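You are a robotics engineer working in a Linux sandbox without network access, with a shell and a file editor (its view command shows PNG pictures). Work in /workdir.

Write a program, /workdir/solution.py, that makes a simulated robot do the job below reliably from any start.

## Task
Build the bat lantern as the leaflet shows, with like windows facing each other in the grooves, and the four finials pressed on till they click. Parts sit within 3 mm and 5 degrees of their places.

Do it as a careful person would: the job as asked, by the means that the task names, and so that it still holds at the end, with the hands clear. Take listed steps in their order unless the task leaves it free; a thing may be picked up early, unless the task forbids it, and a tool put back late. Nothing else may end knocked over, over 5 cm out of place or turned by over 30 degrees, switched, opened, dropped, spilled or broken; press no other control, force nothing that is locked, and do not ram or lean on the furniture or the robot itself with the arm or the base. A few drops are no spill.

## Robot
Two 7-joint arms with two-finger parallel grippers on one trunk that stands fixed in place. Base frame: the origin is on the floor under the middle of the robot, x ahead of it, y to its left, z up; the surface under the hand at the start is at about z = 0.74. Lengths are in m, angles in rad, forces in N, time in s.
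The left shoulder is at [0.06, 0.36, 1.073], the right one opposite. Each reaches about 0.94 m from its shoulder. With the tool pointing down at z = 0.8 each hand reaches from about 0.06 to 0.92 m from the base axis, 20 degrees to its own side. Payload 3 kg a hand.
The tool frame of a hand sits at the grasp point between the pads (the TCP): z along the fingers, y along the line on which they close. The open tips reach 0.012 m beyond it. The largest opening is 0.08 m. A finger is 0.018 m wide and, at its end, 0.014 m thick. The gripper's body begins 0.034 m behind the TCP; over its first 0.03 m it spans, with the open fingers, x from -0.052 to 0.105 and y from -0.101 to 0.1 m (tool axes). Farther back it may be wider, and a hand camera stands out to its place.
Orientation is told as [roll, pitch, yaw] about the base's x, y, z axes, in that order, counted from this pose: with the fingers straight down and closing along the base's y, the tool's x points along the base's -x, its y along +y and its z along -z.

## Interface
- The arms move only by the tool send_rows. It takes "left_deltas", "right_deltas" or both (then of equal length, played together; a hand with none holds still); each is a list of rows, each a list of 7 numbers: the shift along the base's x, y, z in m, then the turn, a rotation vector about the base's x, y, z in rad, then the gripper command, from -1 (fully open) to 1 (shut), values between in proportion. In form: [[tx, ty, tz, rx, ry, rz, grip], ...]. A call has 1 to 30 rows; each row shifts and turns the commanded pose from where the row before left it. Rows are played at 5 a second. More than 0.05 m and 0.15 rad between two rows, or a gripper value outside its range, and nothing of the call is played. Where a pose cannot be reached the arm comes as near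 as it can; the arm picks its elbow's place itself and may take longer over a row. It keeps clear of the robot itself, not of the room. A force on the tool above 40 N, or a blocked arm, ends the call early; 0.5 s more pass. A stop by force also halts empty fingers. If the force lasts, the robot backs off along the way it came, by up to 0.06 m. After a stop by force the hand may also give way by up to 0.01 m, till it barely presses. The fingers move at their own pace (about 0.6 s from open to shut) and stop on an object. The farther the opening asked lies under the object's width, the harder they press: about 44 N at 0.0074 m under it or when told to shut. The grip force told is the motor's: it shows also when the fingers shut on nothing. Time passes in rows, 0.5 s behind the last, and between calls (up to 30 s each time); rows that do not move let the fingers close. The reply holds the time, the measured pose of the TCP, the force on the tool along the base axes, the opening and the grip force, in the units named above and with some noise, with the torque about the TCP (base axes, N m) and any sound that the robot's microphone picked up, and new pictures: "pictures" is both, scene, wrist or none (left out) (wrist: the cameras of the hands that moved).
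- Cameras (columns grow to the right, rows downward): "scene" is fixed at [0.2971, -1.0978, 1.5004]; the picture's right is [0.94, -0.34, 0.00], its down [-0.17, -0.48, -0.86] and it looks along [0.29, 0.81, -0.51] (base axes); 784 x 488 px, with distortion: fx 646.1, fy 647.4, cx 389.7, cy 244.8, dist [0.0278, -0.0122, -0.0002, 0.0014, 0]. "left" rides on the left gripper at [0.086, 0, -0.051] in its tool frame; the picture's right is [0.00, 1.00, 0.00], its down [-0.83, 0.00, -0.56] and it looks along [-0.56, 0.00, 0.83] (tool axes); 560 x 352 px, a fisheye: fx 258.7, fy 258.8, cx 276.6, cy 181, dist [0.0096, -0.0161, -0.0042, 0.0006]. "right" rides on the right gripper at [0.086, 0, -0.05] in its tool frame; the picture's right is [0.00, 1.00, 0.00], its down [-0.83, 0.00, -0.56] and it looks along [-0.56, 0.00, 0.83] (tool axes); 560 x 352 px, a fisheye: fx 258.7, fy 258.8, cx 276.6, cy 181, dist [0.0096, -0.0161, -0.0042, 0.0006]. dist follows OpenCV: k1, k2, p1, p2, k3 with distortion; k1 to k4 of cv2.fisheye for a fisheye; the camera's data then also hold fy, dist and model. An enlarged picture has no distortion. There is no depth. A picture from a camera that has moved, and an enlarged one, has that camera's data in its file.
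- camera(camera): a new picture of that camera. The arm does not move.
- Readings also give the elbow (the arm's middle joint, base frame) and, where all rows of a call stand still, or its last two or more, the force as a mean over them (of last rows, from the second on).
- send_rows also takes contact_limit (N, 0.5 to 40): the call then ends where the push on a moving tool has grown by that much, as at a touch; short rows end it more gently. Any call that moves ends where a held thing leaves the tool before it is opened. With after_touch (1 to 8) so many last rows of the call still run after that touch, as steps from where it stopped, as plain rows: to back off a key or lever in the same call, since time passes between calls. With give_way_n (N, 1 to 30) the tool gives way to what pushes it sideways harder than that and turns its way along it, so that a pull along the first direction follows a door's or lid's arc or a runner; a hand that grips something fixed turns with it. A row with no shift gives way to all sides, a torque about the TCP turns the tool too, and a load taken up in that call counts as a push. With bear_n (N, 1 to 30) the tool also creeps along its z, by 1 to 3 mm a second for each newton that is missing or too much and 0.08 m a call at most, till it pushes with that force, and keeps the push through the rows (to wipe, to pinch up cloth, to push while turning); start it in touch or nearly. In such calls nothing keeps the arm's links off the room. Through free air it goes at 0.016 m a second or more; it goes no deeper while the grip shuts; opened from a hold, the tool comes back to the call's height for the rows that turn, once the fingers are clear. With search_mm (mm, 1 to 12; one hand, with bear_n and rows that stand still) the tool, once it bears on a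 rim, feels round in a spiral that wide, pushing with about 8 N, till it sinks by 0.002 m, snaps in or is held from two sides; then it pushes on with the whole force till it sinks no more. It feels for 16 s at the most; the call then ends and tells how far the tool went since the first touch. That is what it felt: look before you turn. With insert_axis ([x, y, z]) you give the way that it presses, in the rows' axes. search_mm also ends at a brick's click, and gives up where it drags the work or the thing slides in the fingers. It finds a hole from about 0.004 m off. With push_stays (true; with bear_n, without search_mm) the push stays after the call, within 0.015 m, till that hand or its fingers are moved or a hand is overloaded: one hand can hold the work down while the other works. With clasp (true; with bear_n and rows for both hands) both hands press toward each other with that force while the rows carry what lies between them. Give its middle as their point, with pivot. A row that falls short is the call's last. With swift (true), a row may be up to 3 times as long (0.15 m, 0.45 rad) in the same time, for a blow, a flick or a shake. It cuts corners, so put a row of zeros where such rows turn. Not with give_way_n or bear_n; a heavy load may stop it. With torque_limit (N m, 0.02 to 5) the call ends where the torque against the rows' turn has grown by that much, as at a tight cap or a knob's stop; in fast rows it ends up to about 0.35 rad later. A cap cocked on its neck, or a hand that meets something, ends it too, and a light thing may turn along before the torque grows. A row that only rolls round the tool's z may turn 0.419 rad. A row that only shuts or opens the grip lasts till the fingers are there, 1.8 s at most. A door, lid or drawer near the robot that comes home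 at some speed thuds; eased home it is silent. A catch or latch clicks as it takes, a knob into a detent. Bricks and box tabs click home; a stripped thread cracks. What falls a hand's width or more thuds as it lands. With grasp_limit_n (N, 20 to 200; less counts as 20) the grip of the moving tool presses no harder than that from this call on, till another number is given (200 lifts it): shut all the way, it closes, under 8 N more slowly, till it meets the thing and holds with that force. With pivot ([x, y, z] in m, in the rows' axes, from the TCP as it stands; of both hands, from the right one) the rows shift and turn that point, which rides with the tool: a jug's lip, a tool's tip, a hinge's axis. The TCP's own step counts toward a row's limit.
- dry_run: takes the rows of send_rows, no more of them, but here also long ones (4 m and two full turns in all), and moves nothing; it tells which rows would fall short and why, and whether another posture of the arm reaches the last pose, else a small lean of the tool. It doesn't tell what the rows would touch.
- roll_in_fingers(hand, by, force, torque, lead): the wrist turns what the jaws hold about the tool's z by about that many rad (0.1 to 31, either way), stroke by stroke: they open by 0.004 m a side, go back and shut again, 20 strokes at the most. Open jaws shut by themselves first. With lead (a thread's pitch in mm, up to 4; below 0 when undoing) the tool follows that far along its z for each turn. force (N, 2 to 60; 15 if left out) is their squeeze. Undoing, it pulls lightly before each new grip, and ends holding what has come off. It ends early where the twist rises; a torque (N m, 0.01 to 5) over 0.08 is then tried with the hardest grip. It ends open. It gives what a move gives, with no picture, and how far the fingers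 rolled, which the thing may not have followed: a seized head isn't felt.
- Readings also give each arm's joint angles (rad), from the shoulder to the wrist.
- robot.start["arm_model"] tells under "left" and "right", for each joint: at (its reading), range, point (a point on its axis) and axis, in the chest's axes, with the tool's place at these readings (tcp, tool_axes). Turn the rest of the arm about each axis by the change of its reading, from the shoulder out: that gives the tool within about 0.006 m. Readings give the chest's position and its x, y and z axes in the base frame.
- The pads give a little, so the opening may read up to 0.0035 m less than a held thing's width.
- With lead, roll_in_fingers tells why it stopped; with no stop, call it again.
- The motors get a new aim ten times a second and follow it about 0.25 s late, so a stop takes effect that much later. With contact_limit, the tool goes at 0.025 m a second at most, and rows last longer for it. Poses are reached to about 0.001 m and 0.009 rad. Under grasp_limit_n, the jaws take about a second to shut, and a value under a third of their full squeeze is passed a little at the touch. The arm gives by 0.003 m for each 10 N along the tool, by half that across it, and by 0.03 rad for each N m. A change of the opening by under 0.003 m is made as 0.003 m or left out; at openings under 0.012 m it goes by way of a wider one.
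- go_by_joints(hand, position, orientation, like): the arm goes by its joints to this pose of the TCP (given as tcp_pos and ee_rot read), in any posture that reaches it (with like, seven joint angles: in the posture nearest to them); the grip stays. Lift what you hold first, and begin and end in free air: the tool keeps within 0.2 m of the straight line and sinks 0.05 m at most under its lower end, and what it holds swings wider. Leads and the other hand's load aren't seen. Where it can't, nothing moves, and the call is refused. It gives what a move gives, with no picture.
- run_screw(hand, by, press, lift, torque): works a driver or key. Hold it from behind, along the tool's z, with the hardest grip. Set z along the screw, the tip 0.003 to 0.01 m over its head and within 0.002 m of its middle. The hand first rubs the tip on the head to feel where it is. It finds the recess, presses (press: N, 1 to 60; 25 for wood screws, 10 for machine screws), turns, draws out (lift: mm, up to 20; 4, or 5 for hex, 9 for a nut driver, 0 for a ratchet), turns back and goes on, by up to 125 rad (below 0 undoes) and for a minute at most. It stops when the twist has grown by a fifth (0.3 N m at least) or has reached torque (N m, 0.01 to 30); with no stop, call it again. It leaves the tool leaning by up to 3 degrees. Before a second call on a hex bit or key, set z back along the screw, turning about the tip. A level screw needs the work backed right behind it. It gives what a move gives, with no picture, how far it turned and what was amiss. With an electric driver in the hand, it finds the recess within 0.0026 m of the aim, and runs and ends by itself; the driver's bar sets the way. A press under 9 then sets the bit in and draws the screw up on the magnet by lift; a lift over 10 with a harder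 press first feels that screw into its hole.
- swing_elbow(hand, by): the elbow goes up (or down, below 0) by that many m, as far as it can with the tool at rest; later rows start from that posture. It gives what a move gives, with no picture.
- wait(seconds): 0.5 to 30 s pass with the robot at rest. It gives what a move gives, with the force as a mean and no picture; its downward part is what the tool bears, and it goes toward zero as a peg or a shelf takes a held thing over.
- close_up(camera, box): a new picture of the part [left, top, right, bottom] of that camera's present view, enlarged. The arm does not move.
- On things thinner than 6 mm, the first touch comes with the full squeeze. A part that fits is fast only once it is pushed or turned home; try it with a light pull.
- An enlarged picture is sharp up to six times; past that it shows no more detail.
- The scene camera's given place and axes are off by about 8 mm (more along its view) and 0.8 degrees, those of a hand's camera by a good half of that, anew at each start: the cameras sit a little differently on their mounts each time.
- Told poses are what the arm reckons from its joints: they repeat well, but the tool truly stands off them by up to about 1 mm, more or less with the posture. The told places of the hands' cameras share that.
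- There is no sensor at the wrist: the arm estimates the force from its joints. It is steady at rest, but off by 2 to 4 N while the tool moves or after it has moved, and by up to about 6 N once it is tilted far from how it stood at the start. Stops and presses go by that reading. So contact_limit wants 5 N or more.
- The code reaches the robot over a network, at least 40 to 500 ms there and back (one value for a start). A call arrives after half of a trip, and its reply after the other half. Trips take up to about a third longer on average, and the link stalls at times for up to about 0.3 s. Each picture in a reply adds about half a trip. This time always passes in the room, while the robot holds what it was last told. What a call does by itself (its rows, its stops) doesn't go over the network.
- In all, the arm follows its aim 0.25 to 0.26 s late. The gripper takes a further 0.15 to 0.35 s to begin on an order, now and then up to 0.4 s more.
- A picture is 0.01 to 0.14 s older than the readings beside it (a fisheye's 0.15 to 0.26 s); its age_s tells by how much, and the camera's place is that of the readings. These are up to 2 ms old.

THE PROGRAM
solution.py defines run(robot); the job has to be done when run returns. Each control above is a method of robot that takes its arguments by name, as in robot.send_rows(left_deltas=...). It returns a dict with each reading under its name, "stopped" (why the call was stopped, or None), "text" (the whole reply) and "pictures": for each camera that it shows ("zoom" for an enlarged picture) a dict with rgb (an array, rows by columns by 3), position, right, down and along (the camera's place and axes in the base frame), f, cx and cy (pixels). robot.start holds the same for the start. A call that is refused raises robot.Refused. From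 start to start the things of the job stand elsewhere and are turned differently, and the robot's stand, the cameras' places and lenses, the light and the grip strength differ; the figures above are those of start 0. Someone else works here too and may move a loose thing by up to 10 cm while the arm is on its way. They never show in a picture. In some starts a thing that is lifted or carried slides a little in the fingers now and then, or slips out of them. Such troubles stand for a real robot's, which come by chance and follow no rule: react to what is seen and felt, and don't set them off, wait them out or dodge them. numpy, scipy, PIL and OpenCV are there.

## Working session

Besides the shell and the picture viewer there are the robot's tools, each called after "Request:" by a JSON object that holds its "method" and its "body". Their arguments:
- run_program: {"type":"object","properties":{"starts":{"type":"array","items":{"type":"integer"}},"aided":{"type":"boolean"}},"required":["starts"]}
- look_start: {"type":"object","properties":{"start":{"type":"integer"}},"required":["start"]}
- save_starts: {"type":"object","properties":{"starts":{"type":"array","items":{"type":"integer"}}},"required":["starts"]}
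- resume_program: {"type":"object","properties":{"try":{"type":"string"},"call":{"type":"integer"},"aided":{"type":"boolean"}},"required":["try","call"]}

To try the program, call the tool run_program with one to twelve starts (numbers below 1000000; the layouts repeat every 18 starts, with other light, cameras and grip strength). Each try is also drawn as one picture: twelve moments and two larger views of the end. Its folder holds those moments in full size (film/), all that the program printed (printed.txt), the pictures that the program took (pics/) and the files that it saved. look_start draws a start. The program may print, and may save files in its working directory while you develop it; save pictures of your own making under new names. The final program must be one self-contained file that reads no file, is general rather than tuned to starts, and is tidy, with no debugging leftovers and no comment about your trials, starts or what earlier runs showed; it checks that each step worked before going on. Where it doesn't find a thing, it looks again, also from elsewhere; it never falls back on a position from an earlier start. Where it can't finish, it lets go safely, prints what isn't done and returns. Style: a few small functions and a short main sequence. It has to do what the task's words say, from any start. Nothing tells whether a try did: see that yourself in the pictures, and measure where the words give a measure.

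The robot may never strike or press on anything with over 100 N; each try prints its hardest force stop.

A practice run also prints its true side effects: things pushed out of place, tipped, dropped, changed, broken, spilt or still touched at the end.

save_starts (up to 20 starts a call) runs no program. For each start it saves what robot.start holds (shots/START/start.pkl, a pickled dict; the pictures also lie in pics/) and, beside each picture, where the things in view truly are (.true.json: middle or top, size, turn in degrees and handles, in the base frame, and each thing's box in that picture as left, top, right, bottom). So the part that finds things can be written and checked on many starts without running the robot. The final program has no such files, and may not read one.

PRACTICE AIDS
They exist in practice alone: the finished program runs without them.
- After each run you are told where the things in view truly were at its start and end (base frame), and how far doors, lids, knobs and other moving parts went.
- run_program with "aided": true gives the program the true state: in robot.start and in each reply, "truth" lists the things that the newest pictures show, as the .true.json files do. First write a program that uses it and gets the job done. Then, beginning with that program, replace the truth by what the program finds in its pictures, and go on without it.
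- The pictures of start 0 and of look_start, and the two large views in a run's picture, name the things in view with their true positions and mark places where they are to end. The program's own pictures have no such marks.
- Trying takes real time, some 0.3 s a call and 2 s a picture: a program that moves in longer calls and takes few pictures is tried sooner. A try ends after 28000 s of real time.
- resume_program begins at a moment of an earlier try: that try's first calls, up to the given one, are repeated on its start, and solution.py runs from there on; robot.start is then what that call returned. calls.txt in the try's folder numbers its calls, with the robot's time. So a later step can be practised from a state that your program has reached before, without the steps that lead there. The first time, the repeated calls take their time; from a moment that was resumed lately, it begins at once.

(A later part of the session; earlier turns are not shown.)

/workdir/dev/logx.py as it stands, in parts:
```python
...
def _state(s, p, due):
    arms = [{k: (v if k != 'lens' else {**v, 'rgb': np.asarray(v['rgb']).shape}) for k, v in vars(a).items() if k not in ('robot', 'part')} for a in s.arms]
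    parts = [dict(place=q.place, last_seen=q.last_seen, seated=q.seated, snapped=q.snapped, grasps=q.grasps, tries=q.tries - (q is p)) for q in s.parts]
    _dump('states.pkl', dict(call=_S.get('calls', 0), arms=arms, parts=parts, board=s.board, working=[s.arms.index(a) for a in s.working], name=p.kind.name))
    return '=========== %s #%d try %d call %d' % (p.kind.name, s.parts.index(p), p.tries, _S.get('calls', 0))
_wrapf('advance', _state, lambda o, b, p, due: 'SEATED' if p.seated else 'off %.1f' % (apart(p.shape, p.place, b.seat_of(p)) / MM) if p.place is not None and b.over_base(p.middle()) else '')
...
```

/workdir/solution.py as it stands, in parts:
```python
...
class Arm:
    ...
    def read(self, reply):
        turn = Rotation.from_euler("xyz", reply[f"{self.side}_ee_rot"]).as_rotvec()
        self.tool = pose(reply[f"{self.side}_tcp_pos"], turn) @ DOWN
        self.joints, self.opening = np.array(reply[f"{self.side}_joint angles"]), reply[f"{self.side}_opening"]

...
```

Request:
{"method": "run_program", "body": {"starts": [103,104,105,106,107,108,109,110,112,113,114,115]}}

```text
start 103: the program ran to its end; ended at 1009 s after 518 calls; force stops 0; side effects: none; picture: runs/035_start103/film.png
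truly, at the start (base frame, m): lantern base middle [0.708, -0.058, 0.754], turned -90.0 degrees; pillar candle middle [0.822, -0.048, 0.775], turned 131.0 degrees; grooved post middle [0.697, 0.177, 0.804], turned -90.0 degrees; bat window middle [0.748, -0.208, 0.791], turned -90.0 degrees; grooved post middle [0.698, 0.107, 0.804], turned -90.0 degrees; bat window middle [0.818, -0.208, 0.791], turned -90.0 degrees; grooved post middle [0.772, 0.177, 0.804], turned -90.0 degrees; star window middle [0.749, -0.318, 0.791], turned -90.0 degrees; grooved post middle [0.773, 0.107, 0.804], turned -90.0 degrees; star window middle [0.819, -0.318, 0.791], turned -90.0 degrees; top frame middle [0.649, -0.208, 0.758], turned -90.0 degrees; lantern roof middle [0.702, -0.33, 0.771], turned 92.0 degrees; finial middle [0.6, 0.224, 0.753], turned 52.0 degrees; finial middle [0.809, 0.013, 0.753], turned 29.0 degrees; finial middle [0.727, 0.282, 0.753], turned 51.0 degrees; finial middle [0.823, 0.216, 0.753], turned -37.0 degrees
truly, at the end (base frame, m): lantern base middle [0.71, -0.054, 0.754], turned -92.0 degrees; grooved post middle [0.669, -0.092, 0.811], turned -92.0 degrees; grooved post middle [0.749, -0.095, 0.811], turned -92.0 degrees; bat window middle [0.671, -0.052, 0.807], turned -92.0 degrees; grooved post middle [0.672, -0.012, 0.811], turned -92.0 degrees; star window middle [0.712, -0.013, 0.807], turned 178.0 degrees; grooved post middle [0.752, -0.015, 0.811], turned -92.0 degrees; star window middle [0.709, -0.093, 0.807], turned 178.0 degrees; top frame middle [0.711, -0.053, 0.857], turned -92.0 degrees; lantern roof middle [0.711, -0.054, 0.879], turned -3.0 degrees; finial middle [0.672, -0.012, 0.871], turned -54.0 degrees; finial middle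 [0.669, -0.092, 0.871], turned -169.0 degrees; finial middle [0.752, -0.015, 0.871], turned -179.0 degrees; finial middle [0.749, -0.095, 0.871], turned 173.0 degrees
the finial slipped out of the fingers
the roof has moved
the roof is not where it was seen
The lantern is built.

start 104: the program ran to its end; ended at 1144 s after 553 calls; force stops 0; side effects: none; picture: runs/035_start104/film.png
truly, at the start (base frame, m): lantern base middle [0.645, -0.008, 0.754], turned -90.0 degrees; pillar candle middle [0.522, 0.317, 0.775], turned 59.0 degrees; grooved post middle [0.635, 0.227, 0.804], turned -90.0 degrees; bat window middle [0.683, -0.158, 0.791], turned -90.0 degrees; grooved post middle [0.635, 0.157, 0.804], turned -90.0 degrees; bat window middle [0.754, -0.158, 0.791], turned -90.0 degrees; grooved post middle [0.71, 0.227, 0.804], turned -90.0 degrees; star window middle [0.683, -0.268, 0.791], turned -90.0 degrees; grooved post middle [0.71, 0.157, 0.804], turned -90.0 degrees; star window middle [0.754, -0.268, 0.791], turned -90.0 degrees; top frame middle [0.584, -0.158, 0.758], turned -90.0 degrees; lantern roof middle [0.54, -0.285, 0.771], turned -125.0 degrees; finial middle [0.736, 0.191, 0.753], turned 60.0 degrees; finial middle [0.709, 0.088, 0.753], turned 1.0 degrees; finial middle [0.711, 0.322, 0.753], turned -23.0 degrees; finial middle [0.64, 0.098, 0.753], turned -38.0 degrees
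truly, at the end (base frame, m): lantern base middle [0.646, -0.008, 0.754], turned -90.0 degrees; pillar candle middle [0.646, -0.008, 0.785], turned 69.0 degrees; grooved post middle [0.606, -0.048, 0.811], turned -90.0 degrees; bat window middle [0.686, -0.008, 0.807], turned -90.0 degrees; grooved post middle [0.686, -0.048, 0.811], turned -90.0 degrees; bat window middle [0.606, -0.008, 0.807], turned -90.0 degrees; grooved post middle [0.606, 0.032, 0.811], turned -90.0 degrees; star window middle [0.646, 0.032, 0.807], turned -180.0 degrees; grooved post middle [0.686, 0.032, 0.811], turned -179.0 degrees; star window middle [0.646, -0.048, 0.807], turned -180.0 degrees; top frame middle [0.646, -0.008, 0.857], turned -90.0 degrees; lantern roof middle [0.646, -0.008, 0.88], turned -180.0 degrees; finial middle [0.606, 0.032, 0.871], turned 50.0 degrees; finial middle [0.606, -0.048, 0.871], turned 11.0 degrees; finial middle [0.686, 0.033, 0.871], turned 63.0 degrees; finial middle [0.686, -0.048, 0.871], turned 11.0 degrees
The lantern is built.

start 105: the program ran to its end; ended at 896 s after 457 calls; force stops 0; side effects: none; picture: runs/035_start105/film.png
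truly, at the start (base frame, m): lantern base middle [0.712, -0.013, 0.754], turned -89.0 degrees; pillar candle middle [0.743, 0.275, 0.775], turned -67.0 degrees; grooved post middle [0.699, 0.222, 0.804], turned -89.0 degrees; bat window middle [0.753, -0.162, 0.791], turned -89.0 degrees; grooved post middle [0.7, 0.152, 0.804], turned -89.0 degrees; bat window middle [0.824, -0.161, 0.791], turned -89.0 degrees; grooved post middle [0.774, 0.223, 0.804], turned -89.0 degrees; star window middle [0.755, -0.272, 0.791], turned -89.0 degrees; grooved post middle [0.775, 0.153, 0.804], turned -89.0 degrees; star window middle [0.825, -0.271, 0.791], turned -89.0 degrees; top frame middle [0.654, -0.164, 0.758], turned -89.0 degrees; lantern roof middle [0.589, -0.334, 0.771], turned -104.0 degrees; finial middle [0.831, 0.175, 0.753], turned 57.0 degrees; finial middle [0.577, 0.318, 0.753], turned 8.0 degrees; finial middle [0.623, 0.255, 0.753], turned -18.0 degrees; finial middle [0.628, 0.299, 0.753], turned 43.0 degrees
truly, at the end (base frame, m): lantern base middle [0.713, -0.015, 0.754], turned -89.0 degrees; pillar candle middle [0.713, -0.015, 0.785], turned 2.0 degrees; grooved post middle [0.673, -0.056, 0.811], turned -88.0 degrees; bat window middle [0.753, -0.014, 0.807], turned -89.0 degrees; grooved post middle [0.753, -0.054, 0.811], turned -91.0 degrees; bat window middle [0.673, -0.016, 0.807], turned -89.0 degrees; grooved post middle [0.672, 0.024, 0.811], turned -89.0 degrees; star window middle [0.712, 0.025, 0.807], turned -179.0 degrees; grooved post middle [0.752, 0.026, 0.811], turned -179.0 degrees; star window middle [0.713, -0.055, 0.807], turned -179.0 degrees; top frame middle [0.712, -0.015, 0.857], turned -89.0 degrees; lantern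 roof middle [0.712, -0.014, 0.879], turned -89.0 degrees; finial middle [0.753, -0.054, 0.871], turned -166.0 degrees; finial middle [0.752, 0.026, 0.871], turned 170.0 degrees; finial middle [0.673, -0.056, 0.871], turned 69.0 degrees; finial middle [0.672, 0.024, 0.871], turned 19.0 degrees
the finial has moved
The lantern is built.

start 106: the program ran to its end; ended at 1141 s after 526 calls; force stops 0; side effects: none; picture: runs/035_start106/film.png
truly, at the start (base frame, m): lantern base middle [0.66, -0.13, 0.754], turned -90.0 degrees; pillar candle middle [0.477, -0.064, 0.755], turned 89.0 degrees; grooved post middle [0.65, 0.105, 0.804], turned -90.0 degrees; bat window middle [0.699, -0.28, 0.791], turned -90.0 degrees; grooved post middle [0.65, 0.035, 0.804], turned -90.0 degrees; bat window middle [0.769, -0.28, 0.791], turned -90.0 degrees; grooved post middle [0.725, 0.105, 0.804], turned -90.0 degrees; star window middle [0.699, -0.39, 0.791], turned -90.0 degrees; grooved post middle [0.725, 0.035, 0.804], turned -90.0 degrees; star window middle [0.769, -0.39, 0.791], turned -90.0 degrees; top frame middle [0.6, -0.28, 0.758], turned -90.0 degrees; lantern roof middle [0.627, -0.447, 0.771], turned -127.0 degrees; finial middle [0.805, -0.045, 0.753], turned 52.0 degrees; finial middle [0.727, -0.037, 0.753], turned 19.0 degrees; finial middle [0.665, 0.222, 0.753], turned -85.0 degrees; finial middle [0.538, -0.173, 0.753], turned 21.0 degrees
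truly, at the end (base frame, m): lantern base middle [0.659, -0.132, 0.754], turned -90.0 degrees; pillar candle middle [0.66, -0.132, 0.785], turned -152.0 degrees; grooved post middle [0.62, -0.172, 0.811], turned -89.0 degrees; bat window middle [0.699, -0.131, 0.807], turned -90.0 degrees; grooved post middle [0.7, -0.172, 0.811], turned -90.0 degrees; bat window middle [0.619, -0.132, 0.807], turned -90.0 degrees; grooved post middle [0.619, -0.092, 0.811], turned -89.0 degrees; star window middle [0.659, -0.091, 0.807], turned -179.0 degrees; grooved post middle [0.699, -0.091, 0.811], turned 1.0 degrees; star window middle [0.66, -0.172, 0.807], turned -179.0 degrees; top frame middle [0.659, -0.132, 0.857], turned -89.0 degrees; lantern roof middle [0.659, -0.131, 0.879], turned -180.0 degrees; finial middle [0.7, -0.172, 0.871], turned -168.0 degrees; finial middle [0.699, -0.091, 0.871], turned 102.0 degrees; finial middle [0.619, -0.092, 0.871], turned -1.0 degrees; finial middle [0.62, -0.172, 0.871], turned -75.0 degrees
the finial is not between the fingers
The lantern is built.

start 107: the program ran to its end; ended at 1082 s after 548 calls; force stops 0; side effects: none; picture: runs/035_start107/film.png
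truly, at the start (base frame, m): lantern base middle [0.66, -0.011, 0.754], turned -92.0 degrees; pillar candle middle [0.782, -0.086, 0.775], turned -68.0 degrees; grooved post middle [0.656, 0.224, 0.804], turned -92.0 degrees; bat window middle [0.695, -0.162, 0.791], turned -92.0 degrees; grooved post middle [0.655, 0.154, 0.804], turned -92.0 degrees; bat window middle [0.765, -0.164, 0.791], turned -92.0 degrees; grooved post middle [0.731, 0.222, 0.804], turned -92.0 degrees; star window middle [0.692, -0.272, 0.791], turned -92.0 degrees; grooved post middle [0.73, 0.152, 0.804], turned -92.0 degrees; star window middle [0.762, -0.274, 0.791], turned -92.0 degrees; top frame middle [0.596, -0.16, 0.758], turned -92.0 degrees; lantern roof middle [0.523, -0.342, 0.771], turned 142.0 degrees; finial middle [0.686, 0.144, 0.753], turned -15.0 degrees; finial middle [0.515, 0.204, 0.747], turned 97.0 degrees; finial middle [0.791, 0.047, 0.753], turned -84.0 degrees; finial middle [0.567, 0.036, 0.753], turned 45.0 degrees
truly, at the end (base frame, m): lantern base middle [0.66, -0.01, 0.754], turned -91.0 degrees; pillar candle middle [0.66, -0.01, 0.785], turned 112.0 degrees; grooved post middle [0.619, -0.049, 0.811], turned -90.0 degrees; bat window middle [0.7, -0.011, 0.807], turned -91.0 degrees; grooved post middle [0.699, -0.051, 0.811], turned -91.0 degrees; bat window middle [0.62, -0.009, 0.807], turned -91.0 degrees; grooved post middle [0.621, 0.031, 0.811], turned -91.0 degrees; star window middle [0.661, 0.031, 0.807], turned 179.0 degrees; grooved post middle [0.701, 0.029, 0.811], turned 178.0 degrees; star window middle [0.659, -0.05, 0.807], turned -2.0 degrees; top frame middle [0.66, -0.01, 0.857], turned -91.0 degrees; lantern roof middle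 [0.66, -0.01, 0.879], turned 89.0 degrees; finial middle [0.619, -0.049, 0.871], turned -62.0 degrees; finial middle [0.621, 0.031, 0.871], turned 49.0 degrees; finial middle [0.701, 0.029, 0.871], turned 11.0 degrees; finial middle [0.699, -0.051, 0.871], turned -75.0 degrees
the star window slipped out of the fingers
The lantern is built.

start 108: the program ran to its end; ended at 933 s after 462 calls; force stops 0; side effects: none; picture: runs/035_start108/film.png
truly, at the start (base frame, m): lantern base middle [0.66, -0.03, 0.754], turned -90.0 degrees; pillar candle middle [0.524, 0.041, 0.775], turned -52.0 degrees; grooved post middle [0.65, 0.205, 0.804], turned -90.0 degrees; bat window middle [0.7, -0.18, 0.791], turned -90.0 degrees; grooved post middle [0.65, 0.135, 0.804], turned -90.0 degrees; bat window middle [0.77, -0.18, 0.791], turned -90.0 degrees; grooved post middle [0.725, 0.205, 0.804], turned -90.0 degrees; star window middle [0.7, -0.29, 0.791], turned -90.0 degrees; grooved post middle [0.725, 0.135, 0.804], turned -90.0 degrees; star window middle [0.77, -0.29, 0.791], turned -90.0 degrees; top frame middle [0.6, -0.18, 0.758], turned -90.0 degrees; lantern roof middle [0.735, -0.401, 0.77], turned -38.0 degrees; finial middle [0.736, 0.24, 0.753], turned 7.0 degrees; finial middle [0.78, 0.047, 0.753], turned -26.0 degrees; finial middle [0.758, 0.131, 0.753], turned -10.0 degrees; finial middle [0.614, 0.181, 0.753], turned -15.0 degrees
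truly, at the end (base frame, m): lantern base middle [0.661, -0.029, 0.754], turned -90.0 degrees; pillar candle middle [0.66, -0.029, 0.785], turned -63.0 degrees; grooved post middle [0.621, -0.069, 0.811], turned -89.0 degrees; bat window middle [0.7, -0.029, 0.807], turned -90.0 degrees; grooved post middle [0.701, -0.069, 0.811], turned -89.0 degrees; bat window middle [0.62, -0.03, 0.807], turned -90.0 degrees; grooved post middle [0.62, 0.011, 0.811], turned -91.0 degrees; star window middle [0.66, 0.011, 0.807], turned -179.0 degrees; grooved post middle [0.7, 0.011, 0.811], turned -180.0 degrees; star window middle [0.66, -0.069, 0.807], turned -180.0 degrees; top frame middle [0.66, -0.029, 0.857], turned -89.0 degrees; lantern roof middle [0.661, -0.029, 0.879], turned -89.0 degrees; finial middle [0.62, 0.011, 0.871], turned 10.0 degrees; finial middle [0.701, -0.069, 0.871], turned -101.0 degrees; finial middle [0.621, -0.069, 0.871], turned -7.0 degrees; finial middle [0.7, 0.011, 0.871], turned 79.0 degrees
The lantern is built.

start 109: the program ran to its end; ended at 1228 s after 555 calls; force stops 0; side effects: none; picture: runs/035_start109/film.png
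truly, at the start (base frame, m): lantern base middle [0.66, -0.08, 0.754], turned -90.0 degrees; pillar candle middle [0.683, 0.043, 0.775], turned 108.0 degrees; grooved post middle [0.65, 0.155, 0.804], turned -90.0 degrees; bat window middle [0.699, -0.23, 0.791], turned -90.0 degrees; grooved post middle [0.65, 0.085, 0.804], turned -90.0 degrees; bat window middle [0.769, -0.23, 0.791], turned -90.0 degrees; grooved post middle [0.725, 0.155, 0.804], turned -90.0 degrees; star window middle [0.699, -0.34, 0.791], turned -90.0 degrees; grooved post middle [0.725, 0.085, 0.804], turned -90.0 degrees; star window middle [0.769, -0.34, 0.791], turned -90.0 degrees; top frame middle [0.6, -0.23, 0.758], turned -90.0 degrees; lantern roof middle [0.526, -0.382, 0.771], turned -5.0 degrees; finial middle [0.705, 0.24, 0.753], turned 38.0 degrees; finial middle [0.648, 0.221, 0.753], turned -49.0 degrees; finial middle [0.505, -0.094, 0.747], turned 125.0 degrees; finial middle [0.776, -0.121, 0.753], turned -59.0 degrees
truly, at the end (base frame, m): lantern base middle [0.656, -0.08, 0.754], turned -90.0 degrees; grooved post middle [0.616, -0.121, 0.811], turned -90.0 degrees; bat window middle [0.696, -0.08, 0.807], turned -90.0 degrees; grooved post middle [0.696, -0.12, 0.811], turned -90.0 degrees; bat window middle [0.616, -0.081, 0.807], turned -90.0 degrees; grooved post middle [0.615, -0.041, 0.811], turned -89.0 degrees; star window middle [0.656, -0.04, 0.807], turned -180.0 degrees; grooved post middle [0.696, -0.04, 0.811], turned -179.0 degrees; star window middle [0.656, -0.121, 0.807], turned -180.0 degrees; top frame middle [0.656, -0.081, 0.857], turned -90.0 degrees; lantern roof middle [0.656, -0.081, 0.879], turned 1.0 degrees; finial middle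 [0.616, -0.121, 0.871], turned 91.0 degrees; finial middle [0.615, -0.041, 0.871], turned 52.0 degrees; finial middle [0.696, -0.12, 0.871], turned -166.0 degrees; finial middle [0.696, -0.04, 0.871], turned -5.0 degrees
the finial is not where it was seen
the finial did not stay where it was put
The lantern is built.

start 110: the program ran to its end; ended at 1141 s after 523 calls; force stops 0; side effects: none; picture: runs/035_start110/film.png
truly, at the start (base frame, m): lantern base middle [0.657, -0.065, 0.754], turned -97.0 degrees; pillar candle middle [0.563, 0.003, 0.775], turned 70.0 degrees; grooved post middle [0.678, 0.169, 0.804], turned -97.0 degrees; bat window middle [0.676, -0.219, 0.791], turned -97.0 degrees; grooved post middle [0.669, 0.1, 0.804], turned -97.0 degrees; bat window middle [0.746, -0.228, 0.791], turned -97.0 degrees; grooved post middle [0.752, 0.159, 0.804], turned -97.0 degrees; star window middle [0.662, -0.328, 0.791], turned -97.0 degrees; grooved post middle [0.743, 0.09, 0.804], turned -97.0 degrees; star window middle [0.732, -0.337, 0.791], turned -97.0 degrees; top frame middle [0.578, -0.206, 0.758], turned -97.0 degrees; lantern roof middle [0.71, -0.44, 0.771], turned 115.0 degrees; finial middle [0.704, 0.056, 0.753], turned 22.0 degrees; finial middle [0.663, 0.018, 0.753], turned -44.0 degrees; finial middle [0.776, 0.022, 0.753], turned 34.0 degrees; finial middle [0.754, -0.156, 0.753], turned 41.0 degrees
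truly, at the end (base frame, m): lantern base middle [0.659, -0.064, 0.754], turned -97.0 degrees; pillar candle middle [0.659, -0.063, 0.785], turned 51.0 degrees; grooved post middle [0.615, -0.098, 0.811], turned -97.0 degrees; bat window middle [0.699, -0.068, 0.807], turned -96.0 degrees; grooved post middle [0.694, -0.108, 0.811], turned -98.0 degrees; bat window middle [0.619, -0.059, 0.807], turned -97.0 degrees; grooved post middle [0.624, -0.019, 0.811], turned -97.0 degrees; star window middle [0.664, -0.024, 0.807], turned 173.0 degrees; grooved post middle [0.704, -0.028, 0.811], turned 173.0 degrees; star window middle [0.654, -0.104, 0.807], turned 173.0 degrees; top frame middle [0.659, -0.063, 0.857], turned -97.0 degrees; lantern roof middle [0.66, -0.064, 0.88], turned 173.0 degrees; finial middle [0.704, -0.028, 0.871], turned 7.0 degrees; finial middle [0.624, -0.019, 0.871], turned 34.0 degrees; finial middle [0.614, -0.098, 0.871], turned 119.0 degrees; finial middle [0.694, -0.108, 0.871], turned 45.0 degrees
the roof has moved
the roof is not where it was seen
The lantern is built.

start 112: the program ran to its end; ended at 954 s after 497 calls; force stops 0; side effects: none; picture: runs/035_start112/film.png
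truly, at the start (base frame, m): lantern base middle [0.66, -0.08, 0.754], turned -90.0 degrees; pillar candle middle [0.54, 0.054, 0.775], turned 58.0 degrees; grooved post middle [0.65, 0.155, 0.804], turned -90.0 degrees; bat window middle [0.699, -0.23, 0.791], turned -90.0 degrees; grooved post middle [0.65, 0.085, 0.804], turned -90.0 degrees; bat window middle [0.769, -0.23, 0.791], turned -90.0 degrees; grooved post middle [0.725, 0.155, 0.804], turned -90.0 degrees; star window middle [0.699, -0.34, 0.791], turned -90.0 degrees; grooved post middle [0.725, 0.085, 0.804], turned -90.0 degrees; star window middle [0.769, -0.34, 0.791], turned -90.0 degrees; top frame middle [0.6, -0.23, 0.758], turned -90.0 degrees; lantern roof middle [0.638, -0.37, 0.771], turned -172.0 degrees; finial middle [0.812, 0.046, 0.753], turned -37.0 degrees; finial middle [0.685, 0.307, 0.747], turned 111.0 degrees; finial middle [0.528, -0.018, 0.753], turned 54.0 degrees; finial middle [0.703, 0.227, 0.753], turned 18.0 degrees
truly, at the end (base frame, m): lantern base middle [0.661, -0.079, 0.754], turned -90.0 degrees; grooved post middle [0.62, -0.119, 0.811], turned -90.0 degrees; grooved post middle [0.701, -0.119, 0.811], turned -90.0 degrees; bat window middle [0.621, -0.079, 0.807], turned -90.0 degrees; grooved post middle [0.621, -0.039, 0.811], turned -90.0 degrees; star window middle [0.661, -0.039, 0.807], turned -180.0 degrees; grooved post middle [0.701, -0.039, 0.811], turned 179.0 degrees; star window middle [0.661, -0.119, 0.807], turned -180.0 degrees; top frame middle [0.661, -0.079, 0.857], turned -90.0 degrees; lantern roof middle [0.66, -0.079, 0.88], turned 180.0 degrees; finial middle [0.701, -0.039, 0.871], turned 13.0 degrees; finial middle [0.62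, -0.119, 0.871], turned -128.0 degrees; finial middle [0.701, -0.119, 0.871], turned -78.0 degrees; finial middle [0.621, -0.039, 0.871], turned 79.0 degrees
the post slipped out of the fingers
the finial slipped out of the fingers
the finial is not where it was seen
The lantern is built.

start 113: the program ran to its end; ended at 1042 s after 456 calls; force stops 0; side effects: none; picture: runs/035_start113/film.png
truly, at the start (base frame, m): lantern base middle [0.696, 0.018, 0.754], turned -90.0 degrees; pillar candle middle [0.604, 0.395, 0.772], turned 5.0 degrees; grooved post middle [0.686, 0.253, 0.804], turned -90.0 degrees; bat window middle [0.736, -0.132, 0.791], turned -90.0 degrees; grooved post middle [0.686, 0.183, 0.804], turned -90.0 degrees; bat window middle [0.807, -0.131, 0.791], turned -90.0 degrees; grooved post middle [0.761, 0.254, 0.804], turned -90.0 degrees; star window middle [0.736, -0.242, 0.791], turned -90.0 degrees; grooved post middle [0.761, 0.184, 0.804], turned -90.0 degrees; star window middle [0.807, -0.241, 0.791], turned -90.0 degrees; top frame middle [0.637, -0.132, 0.758], turned -90.0 degrees; lantern roof middle [0.64, -0.333, 0.771], turned -54.0 degrees; finial middle [0.797, 0.171, 0.753], turned -49.0 degrees; finial middle [0.603, 0.27, 0.753], turned 61.0 degrees; finial middle [0.792, 0.26, 0.753], turned -59.0 degrees; finial middle [0.669, 0.358, 0.753], turned -7.0 degrees
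truly, at the end (base frame, m): lantern base middle [0.697, 0.019, 0.754], turned -89.0 degrees; grooved post middle [0.657, -0.021, 0.811], turned -90.0 degrees; grooved post middle [0.737, -0.02, 0.811], turned -90.0 degrees; bat window middle [0.657, 0.019, 0.807], turned -89.0 degrees; grooved post middle [0.656, 0.059, 0.811], turned -89.0 degrees; star window middle [0.696, 0.06, 0.807], turned -180.0 degrees; grooved post middle [0.736, 0.06, 0.811], turned -180.0 degrees; star window middle [0.697, -0.021, 0.807], turned -179.0 degrees; top frame middle [0.696, 0.019, 0.857], turned -90.0 degrees; lantern roof middle [0.697, 0.02, 0.88], turned -89.0 degrees; finial middle [0.737, -0.02, 0.871], turned -10.0 degrees; finial middle [0.656, 0.059, 0.871], turned 78.0 degrees; finial middle [0.736, 0.06, 0.871], turned -10.0 degrees; finial middle [0.657, -0.021, 0.871], turned 71.0 degrees
the finial is not where it was seen
The lantern is built.

start 114: the program ran to its end; ended at 1045 s after 546 calls; force stops 0; side effects: none; picture: runs/035_start114/film.png
truly, at the start (base frame, m): lantern base middle [0.626, 0.048, 0.754], turned -93.0 degrees; pillar candle middle [0.683, 0.339, 0.775], turned -109.0 degrees; grooved post middle [0.626, 0.283, 0.804], turned -93.0 degrees; bat window middle [0.658, -0.104, 0.791], turned -93.0 degrees; grooved post middle [0.623, 0.213, 0.804], turned -93.0 degrees; bat window middle [0.728, -0.107, 0.791], turned -93.0 degrees; grooved post middle [0.701, 0.28, 0.804], turned -93.0 degrees; star window middle [0.653, -0.214, 0.791], turned -93.0 degrees; grooved post middle [0.698, 0.21, 0.804], turned -93.0 degrees; star window middle [0.723, -0.217, 0.791], turned -93.0 degrees; top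 frame middle [0.559, -0.099, 0.758], turned -93.0 degrees; lantern roof middle [0.513, -0.221, 0.771], turned -110.0 degrees; finial middle [0.547, 0.038, 0.753], turned 48.0 degrees; finial middle [0.748, 0.276, 0.753], turned -108.0 degrees; finial middle [0.512, 0.041, 0.753], turned -44.0 degrees; finial middle [0.594, 0.358, 0.753], turned 4.0 degrees
truly, at the end (base frame, m): lantern base middle [0.626, 0.048, 0.754], turned -92.0 degrees; grooved post middle [0.584, 0.01, 0.811], turned -91.0 degrees; bat window middle [0.666, 0.046, 0.807], turned -93.0 degrees; grooved post middle [0.664, 0.006, 0.811], turned -92.0 degrees; bat window middle [0.586, 0.05, 0.807], turned -93.0 degrees; grooved post middle [0.588, 0.09, 0.811], turned -92.0 degrees; star window middle [0.627, 0.089, 0.807], turned 178.0 degrees; grooved post middle [0.668, 0.086, 0.811], turned 178.0 degrees; star window middle [0.624, 0.009, 0.807], turned 178.0 degrees; top frame middle [0.626, 0.048, 0.857], turned -93.0 degrees; lantern roof middle [0.626, 0.049, 0.879], turned 177.0 degrees; finial middle [0.664, 0.007, 0.871], turned 97.0 degrees; finial middle [0.588, 0.09, 0.871], turned -67.0 degrees; finial middle [0.668, 0.086, 0.871], turned -72.0 degrees; finial middle [0.584, 0.01, 0.871], turned -74.0 degrees
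the finial did not stay where it was put
the finial is not where it was seen
The lantern is built.

start 115: the program ran to its end; ended at 1053 s after 482 calls; force stops 0; side effects: none; picture: runs/035_start115/film.png
truly, at the start (base frame, m): lantern base middle [0.654, -0.01, 0.754], turned -87.0 degrees; pillar candle middle [0.651, 0.101, 0.775], turned -6.0 degrees; grooved post middle [0.633, 0.224, 0.804], turned -87.0 degrees; bat window middle [0.702, -0.158, 0.791], turned -87.0 degrees; grooved post middle [0.636, 0.154, 0.804], turned -87.0 degrees; bat window middle [0.772, -0.154, 0.791], turned -87.0 degrees; grooved post middle [0.708, 0.228, 0.804], turned -87.0 degrees; star window middle [0.707, -0.268, 0.791], turned -87.0 degrees; grooved post middle [0.711, 0.158, 0.804], turned -87.0 degrees; star window middle [0.775, -0.264, 0.791], turned -87.0 degrees; top frame middle [0.601, -0.163, 0.758], turned -87.0 degrees; lantern roof middle [0.671, -0.374, 0.771], turned -126.0 degrees; finial middle [0.687, 0.272, 0.753], turned 72.0 degrees; finial middle [0.735, 0.085, 0.753], turned -1.0 degrees; finial middle [0.672, 0.324, 0.753], turned -45.0 degrees; finial middle [0.764, 0.309, 0.753], turned 13.0 degrees
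truly, at the end (base frame, m): lantern base middle [0.652, -0.012, 0.754], turned -87.0 degrees; pillar candle middle [0.651, -0.011, 0.785], turned -28.0 degrees; grooved post middle [0.613, -0.053, 0.811], turned -87.0 degrees; bat window middle [0.691, -0.01, 0.807], turned -87.0 degrees; grooved post middle [0.693, -0.05, 0.811], turned -87.0 degrees; bat window middle [0.611, -0.014, 0.807], turned -87.0 degrees; grooved post middle [0.61, 0.026, 0.811], turned -89.0 degrees; star window middle [0.649, 0.029, 0.807], turned -177.0 degrees; grooved post middle [0.689, 0.03, 0.811], turned -177.0 degrees; star window middle [0.653, -0.052, 0.807], turned -177.0 degrees; top frame middle [0.651, -0.012, 0.857], turned -87.0 degrees; lantern roof middle [0.651, -0.012, 0.879], turned -177.0 degrees; finial middle [0.689, 0.03, 0.871], turned 48.0 degrees; finial middle [0.693, -0.05, 0.871], turned 9.0 degrees; finial middle [0.61, 0.026, 0.871], turned 105.0 degrees; finial middle [0.613, -0.053, 0.871], turned 68.0 degrees
The lantern is built.
```

View /workdir/runs/025_start83/film.png

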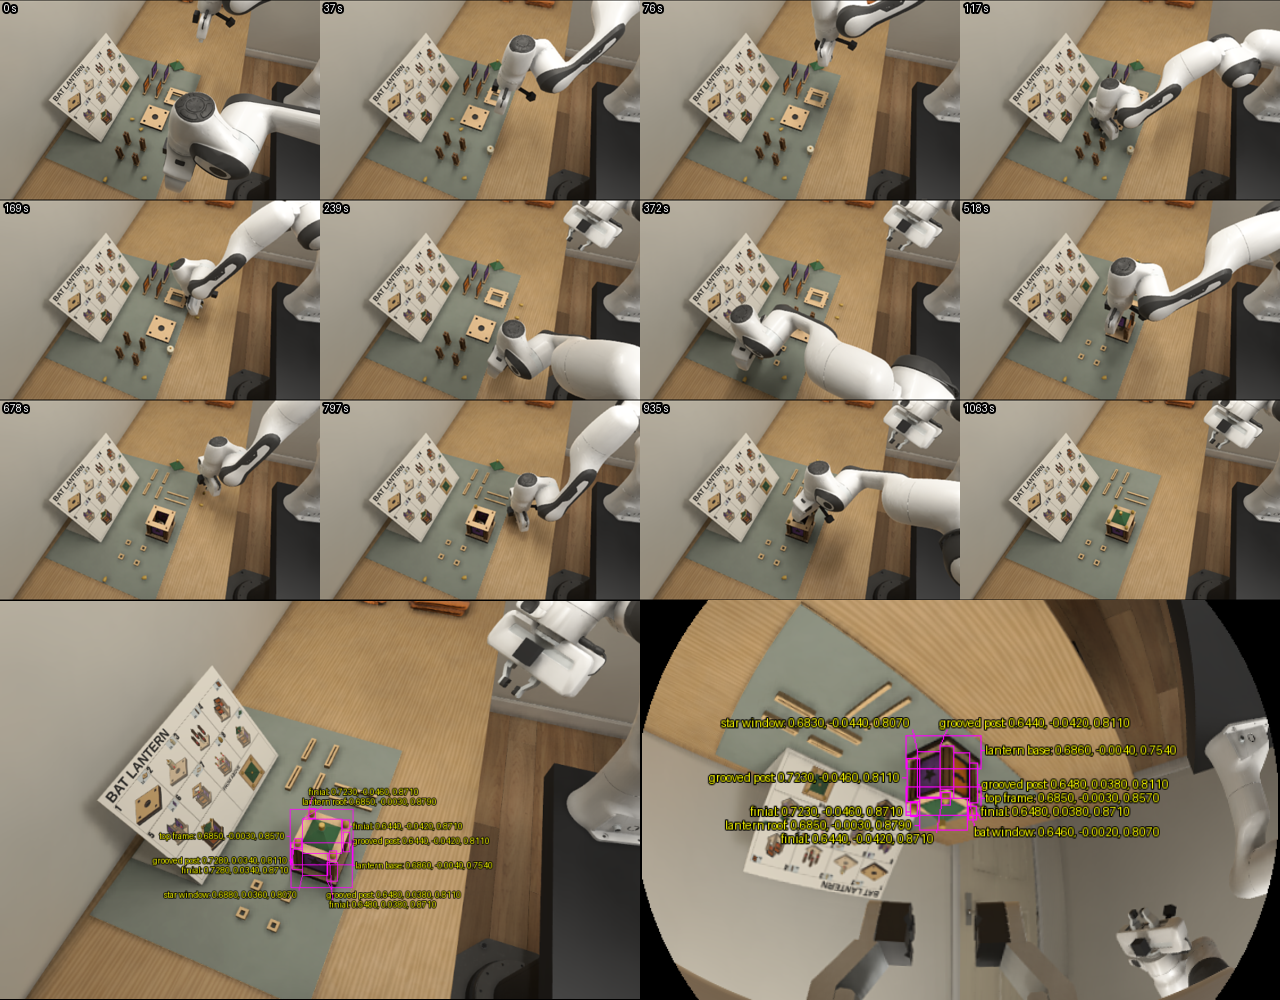

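View /workdir/start0/pics/000_scene.png

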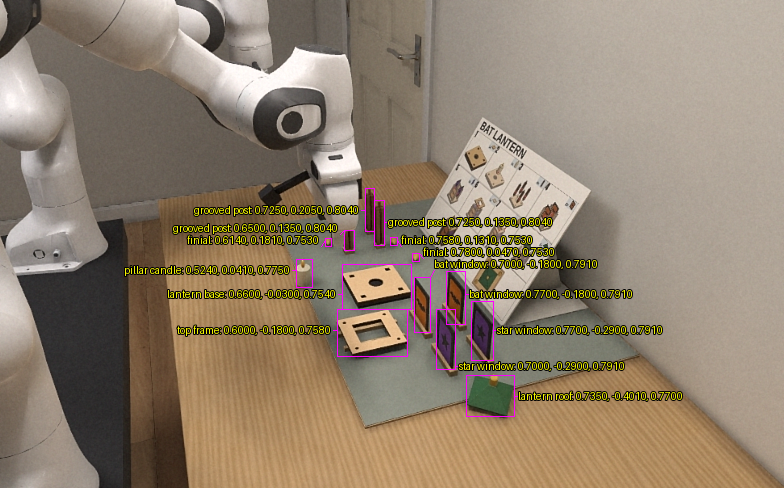

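```bash
cd /workdir; for s in 103 110; do echo "== $s"; grep -v SHORT runs/035_start$s/log.txt | grep -E "ROOF|roof" | sed -E 's/moved \[0.0, 0.0, 0.0\] \[0.0, 0.0, 0.0\] //; s/=========== //' | cut -c1-170 | head -14; done;  for s in 106 109 114 113 105; do echo "== $s"; grep -v SHORT runs/035_start$s/log.txt | grep -E "FINIAL|finial|PRINT|sweep|play" | sed -E 's/moved \[0.0, 0.0, 0.0\] \[0.0, 0.0, 0.0\] //; s/=========== //; s/FINIAL //' | grep -B5 -A4 -m2 "PRINT the fin"  | grep -v -E "search|advance" | cut -c1-160; done
```

```text
== 103
  57.9 search ['candle', 'roof']
  61.9    rest3#40 ROOF sh 0.65 (0.74/521 0.42/524) at [697.7, -317.8, 753.3] rpy[-1.0, -0.2, 1.1] 
 925.7 advance roof #15 try 1 call 475
 925.7   -> plan_for roof w13 right 1/-1>-1/0 seat cost 2.5 goal [710.0, -53.0, 853.0]
 937.1    nof#196 ROOF sh 0.57 (0.57/514) moved [-0.74, -11.1, -0.11] [2.49, 0.66, 2.32] at [697.0, -328.9, 753.2] rpy[1.5, 0.3, 3.4] 
 937.1 PRINT the roof has moved
 941.6 advance roof #15 try 2 call 481
 941.6   -> plan_for roof w13 right 93/-1>-1/0 seat cost 2.6 goal [710.0, -53.0, 853.0]
 946.7    nof#197 ROOF sh 0.47 (0.47/523) moved [5.05, -4.14, -1.6] [-0.65, 0.76, -0.61] at [702.0, -333.1, 751.6] rpy[0.9, 1.1, 2.8] 
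 946.7 PRINT the roof is not where it was seen
 951.4 advance roof #15 try 3 call 486
 951.4 search ['roof']
 956.5    rest1#199 ROOF sh 0.72 (0.72/538 0.74/477) at [702.4, -329.7, 745.6] rpy[0.2, 0.1, 2.6] 
 965.5    nof#200 ROOF sh 0.64 (0.68/538 0.60/534) moved [-0.08, 0.12, 0.66] [-0.09, -0.0, 0.07] at [702.2, -329.6, 746.6] rpy[0.1, 0.1, 2.6] 
== 110
  66.4 search ['candle', 'roof']
  83.2    rest3#40 ROOF sh 0.70 (0.64/521 0.84/245) at [710.0, -436.9, 745.5] rpy[7.9, -4.3, 24.3] 
1015.2 advance roof #15 try 1 call 472
1015.2   -> plan_for roof w13 right 114/-8>-7/0 seat cost 2.8 goal [657.0, -64.0, 854.0]
1027.9    nof#195 ROOF sh 0.75 (0.74/521) moved [0.32, 0.85, 1.22] [-0.53, -0.14, -0.25] at [710.7, -436.3, 746.2] rpy[7.3, -4.2, 24.1] 
1027.9 PRINT the roof has moved
1033.4 advance roof #15 try 2 call 478
1033.4   -> plan_for roof w13 right -65/8>-7/0 seat cost 2.8 goal [657.0, -64.0, 854.0]
1041.3    nof#196 ROOF sh 0.52 (0.53/520) moved [-2.64, 4.21, -0.73] [0.61, -1.0, 0.4] at [709.1, -435.0, 750.0] rpy[7.5, -5.4, 24.5] 
1041.3 PRINT the roof is not where it was seen
1046.6 advance roof #15 try 3 call 483
1046.6 search ['roof']
1052.4    rest1#198 ROOF sh 0.64 (0.48/533 0.73/525) at [706.8, -439.0, 745.8] rpy[7.7, -3.4, 23.9] 
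1052.4    rest3#200 ROOF sh 0.63 (0.73/533 0.33/525) at [709.7, -437.7, 746.1] rpy[7.4, -4.3, 24.1] 
== 106
  98.9   -> plan_for finial w15 right 151/15>0/14 aside cost 24.1 goal [459.0, 29.0, 748.0]
 113.7    nof#49 sh 0.65 (0.65/252) moved [1.78, -1.44, 0.89] [-0.64, 2.92, -1.21] at [817.2, -50.8, 754.6] rpy[-2.6, 87.7, 148.1] 
 117.8       play r {'contact_limit': 10} err [-1.98, 0.83, -0.0] [0.35, 0.05, 0.08] z 769.4 F [0.8, -0.3, 0.7] w 0.025 
 121.7       play r {'contact_limit': 7} err [-0.38, 0.33, 0.2] [-0.21, -0.16, -0.43] z 761.6 F [1.3, -0.2, 0.0] w 0.025 
 123.9 PRINT the finial is not between the fingers
 136.9       play r {} err [-1.16, -0.1, 1.71] [0.0, -0.23, 0.11] z 951.6 F [2.9, 0.5, -0.3] w 0.0 
 136.9    rest1#51 sh 0.40 (0.36/172 0.90/59) at [837.1, -52.6, 777.9] rpy[116.7, 88.4, -96.0] 
== 109
 856.8       play r {} err [-2.7, -1.0, -14.4] [-0.4, 0.89, -0.0] z 909.4 F [0.3, 0.7, 0.1] w 0.0239 
 856.8    nof#166 sh 0.82 (0.73/178 0.92/168) moved [-0.08, 0.05, 0.22] [-0.29, 0.49, 1.15] at [694.6, -40.4, 860.9] rpy[-0.3, 0.5, 1.8] 
 856.8   -> plan_for finial w15 left -57/45>-90/-29 aside cost 16.2 goal [468.0, 123.0, 742.0]
 871.2    nof#167 sh 0.05 (0.05/188) moved [0.07, -0.06, -0.1] [-0.65, -0.4, 0.63] at [695.3, 248.4, 757.6] rpy[-74.7, 87.1, -129.1] 
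 871.2 PRINT the finial is not where it was seen
 881.9    rest1#169 sh 0.10 (0.04/245 0.34/168) at [695.6, 249.0, 754.8] rpy[-58.3, 87.1, -113.5] 
 881.9    rest13#171 sh 0.85 (0.91/165 0.71/181) at [662.9, 175.2, 752.6] rpy[-39.8, 85.7, 87.1] 
--
 906.3    nof#174 sh 0.60 (0.60/248) moved [0.81, -1.29, -0.05] [1.42, 0.21, -0.11] at [663.5, 174.1, 753.7] rpy[-64.0, 87.1, 63.3] 
 913.2       play l {'contact_limit': 7} err [-0.56, -0.01, 0.05] [0.23, -0.18, 0.11] z 760.5 F [0.6, 0.0, -2.0] w 0.033 
 925.5    nof#176 sh 0.52 (0.42/220 0.87/55) moved [0.59, -0.68, -0.36] [1.43, 1.7, -0.21] at [457.7, 0.4, 777.4] rpy[-144.2, -87.6, -35.7] 
 932.9       play l {'contact_limit': 7} err [1.28, -0.52, 3.5] [-0.2, -0.05, 0.11] z 753.6 F [0.4, -0.3, 0.1] w 0.0136 stopped in row 12 toucha
 937.3    nof#177 sh 0.33 (0.33/193) moved [-2.12, 4.73, 0.29] [0.48, -0.68, 23.94] at [455.7, 4.9, 748.0] rpy[-23.3, -89.2, -132.8] 
 937.3 PRINT the finial did not stay where it was put
 948.4    rest1#179 sh 0.30 (0.34/248 0.30/247) at [454.8, 4.6, 744.9] rpy[26.3, -84.8, 164.8] 
 948.4    rest13#181 sh 0.78 (0.83/192 0.64/174) at [460.7, 11.2, 746.2] rpy[75.8, 86.6, 13.1] 
== 114
 641.6    nof#153 sh 0.65 (0.64/249) moved [2.47, -2.07, 0.73] [0.23, 0.51, 0.43] at [505.7, 31.4, 754.0] rpy[104.1, 89.4, 153.1] 
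 647.9       play l {'contact_limit': 7} err [-0.11, -0.38, -0.45] [0.1, 0.07, 0.3] z 758.8 F [-1.2, 0.4, 0.5] w 0.0332 
 654.9    nof#155 sh 0.31 (0.30/140 0.43/20) moved [-0.74, -0.15, -1.66] [-0.65, -0.09, 0.29] at [422.3, 16.0, 775.8] rpy[89.6, -89.3, 90.5] 
 661.3       play l {'contact_limit': 7} err [-0.32, -0.58, 3.26] [-0.01, -0.05, 0.07] z 752.7 F [-2.9, -0.8, 0.9] w 0.013 stopped in row 13 toucha
 665.4    nof#156 sh 0.30 (0.30/252) moved [1.04, 3.2, -0.13] [-0.11, 0.43, -2.55] at [423.1, 19.0, 747.2] rpy[164.8, -89.6, 12.7] 
 665.4 PRINT the finial did not stay where it was put
 675.2    rest1#158 sh 0.43 (0.44/243 0.35/247) at [419.1, 22.1, 745.2] rpy[-33.5, -81.1, -131.7] 
 675.2    rest13#160 sh 0.78 (0.79/146 0.71/185) at [425.1, 31.2, 746.9] rpy[53.9, 86.3, -22.1] 
--
 719.0       play l {'contact_limit': 7} err [0.82, -0.31, 5.2] [-0.01, -0.0, 0.2] z 756.3 F [0.8, -0.7, 0.0] w 0.0135 stopped in row 12 toucha
 722.9    nof#166 sh 0.88 (0.88/162) moved [0.46, 1.63, 1.27] [-0.38, -0.08, -1.68] at [438.8, 134.5, 741.1] rpy[0.1, -0.6, -91.7] 
 722.9   -> plan_for finial w15 right 28/0>27/0 seat cost 4.4 goal [667.0, 87.0, 860.0]
 737.4    nof#167 sh 0.08 (0.08/188) moved [-0.2, -0.26, 0.18] [-0.09, -0.29, -0.6] at [438.6, 134.1, 740.1] rpy[0.4, -0.6, -92.3] 
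 737.4 PRINT the finial is not where it was seen
 746.3    rest1#169 sh 0.22 (0.19/175 0.33/168) at [440.4, 133.6, 740.5] rpy[2.7, -0.0, -89.2] 
 746.3    rest13#171 sh 0.81 (0.83/171 0.71/168) at [465.8, 181.7, 739.7] rpy[2.2, -1.7, -5.6] 
== 113
 675.5       play l {} err [-2.0, 1.7, -14.0] [0.44, 0.54, 0.05] z 908.8 F [0.8, 0.2, -1.8] w 0.0236 
 675.5    nof#148 sh 0.77 (0.73/181 0.82/165) moved [-0.39, -0.36, 0.8] [-0.63, -1.08, -0.89] at [736.3, -20.4, 860.3] rpy[-0.6, -1.1, -0.2] 
 675.5   -> plan_for finial w15 left -155/19>0/0 aside cost 22.9 goal [494.0, 138.0, 747.0]
 687.3    nof#149 sh 0.46 (0.46/257) moved [2.97, 1.78, -0.13] [-1.81, 1.47, 3.73] at [801.5, 265.0, 756.8] rpy[-175.0, 72.8, 33.6] 
 687.3 PRINT the finial is not where it was seen
 704.9    rest1#151 sh 0.89 (0.90/166 -) at [801.2, 265.1, 752.6] rpy[-38.5, 85.7, 171.0] 
 717.8    rest14#152 sh 0.88 (0.90/165 0.80/193) at [801.6, 265.5, 752.2] rpy[-77.8, 86.3, 132.6] 
== 105
 462.2       play r {'contact_limit': 7} err [0.15, 0.14, -0.11] [0.35, -0.18, 0.06] z 767.1 F [0.0, -0.8, 1.4] w 0.0335 
 482.2       play r {'contact_limit': 7} err [0.2, 0.2, 7.43] [0.0, 0.0, 0.0] z 866.0 F [-0.3, -1.0, -0.1] w 0.0218 stopped in row 23 toucha
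 485.1   -> plan_for finial w15 left -23/-15>180/-14 aside cost 23.4 goal [509.0, 144.0, 747.0]
 497.4    nof#135 sh 0.74 (0.52/182) moved [2.76, 5.54, -3.57] [-3.46, 1.52, -5.24] at [841.4, 172.2, 753.3] rpy[-104.9, 89.7, 47.2] 
 497.4 PRINT the finial has moved
 502.4   -> plan_for finial w15 left 152/15>0/14 aside cost 23.2 goal [509.0, 144.0, 747.0]
 510.3    nof#136 sh 0.61 (0.61/252) moved [0.91, -0.47, 0.29] [0.27, -0.73, 0.27] at [842.4, 171.7, 753.5] rpy[-120.7, 89.0, 31.7] 
 516.4       play l {'contact_limit': 7} err [-0.07, 0.62, 0.06] [-0.19, 0.21, 0.15] z 761.3 F [-1.4, -0.2, 0.4] w 0.0247 
```

```bash
cd /workdir && cat dev/mk.sh && diff -rq src dev/old/src_035; dev/mk.sh && wc -l solution.py && awk 'length>120' solution.py | wc -l && python3 -c "import ast;ast.parse(open('solution.py').read())" && grep -n "open(\|pickle\|truth\|imwrite\|\.save(" solution.py; grep -n "print(" solution.py
```

```text
#!/bin/bash
# mk.sh [suffix files]
cd /workdir; cat src/[a-f]_*.py "$@" > solution.py; python3 -c "import ast;ast.parse(open('solution.py').read())"; wc -l solution.py
1482 solution.py
1482 solution.py
0
1476:            print(trouble)
1482:    print("Not done: " + ", ".join(missing) if missing else "The lantern is built.")
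```

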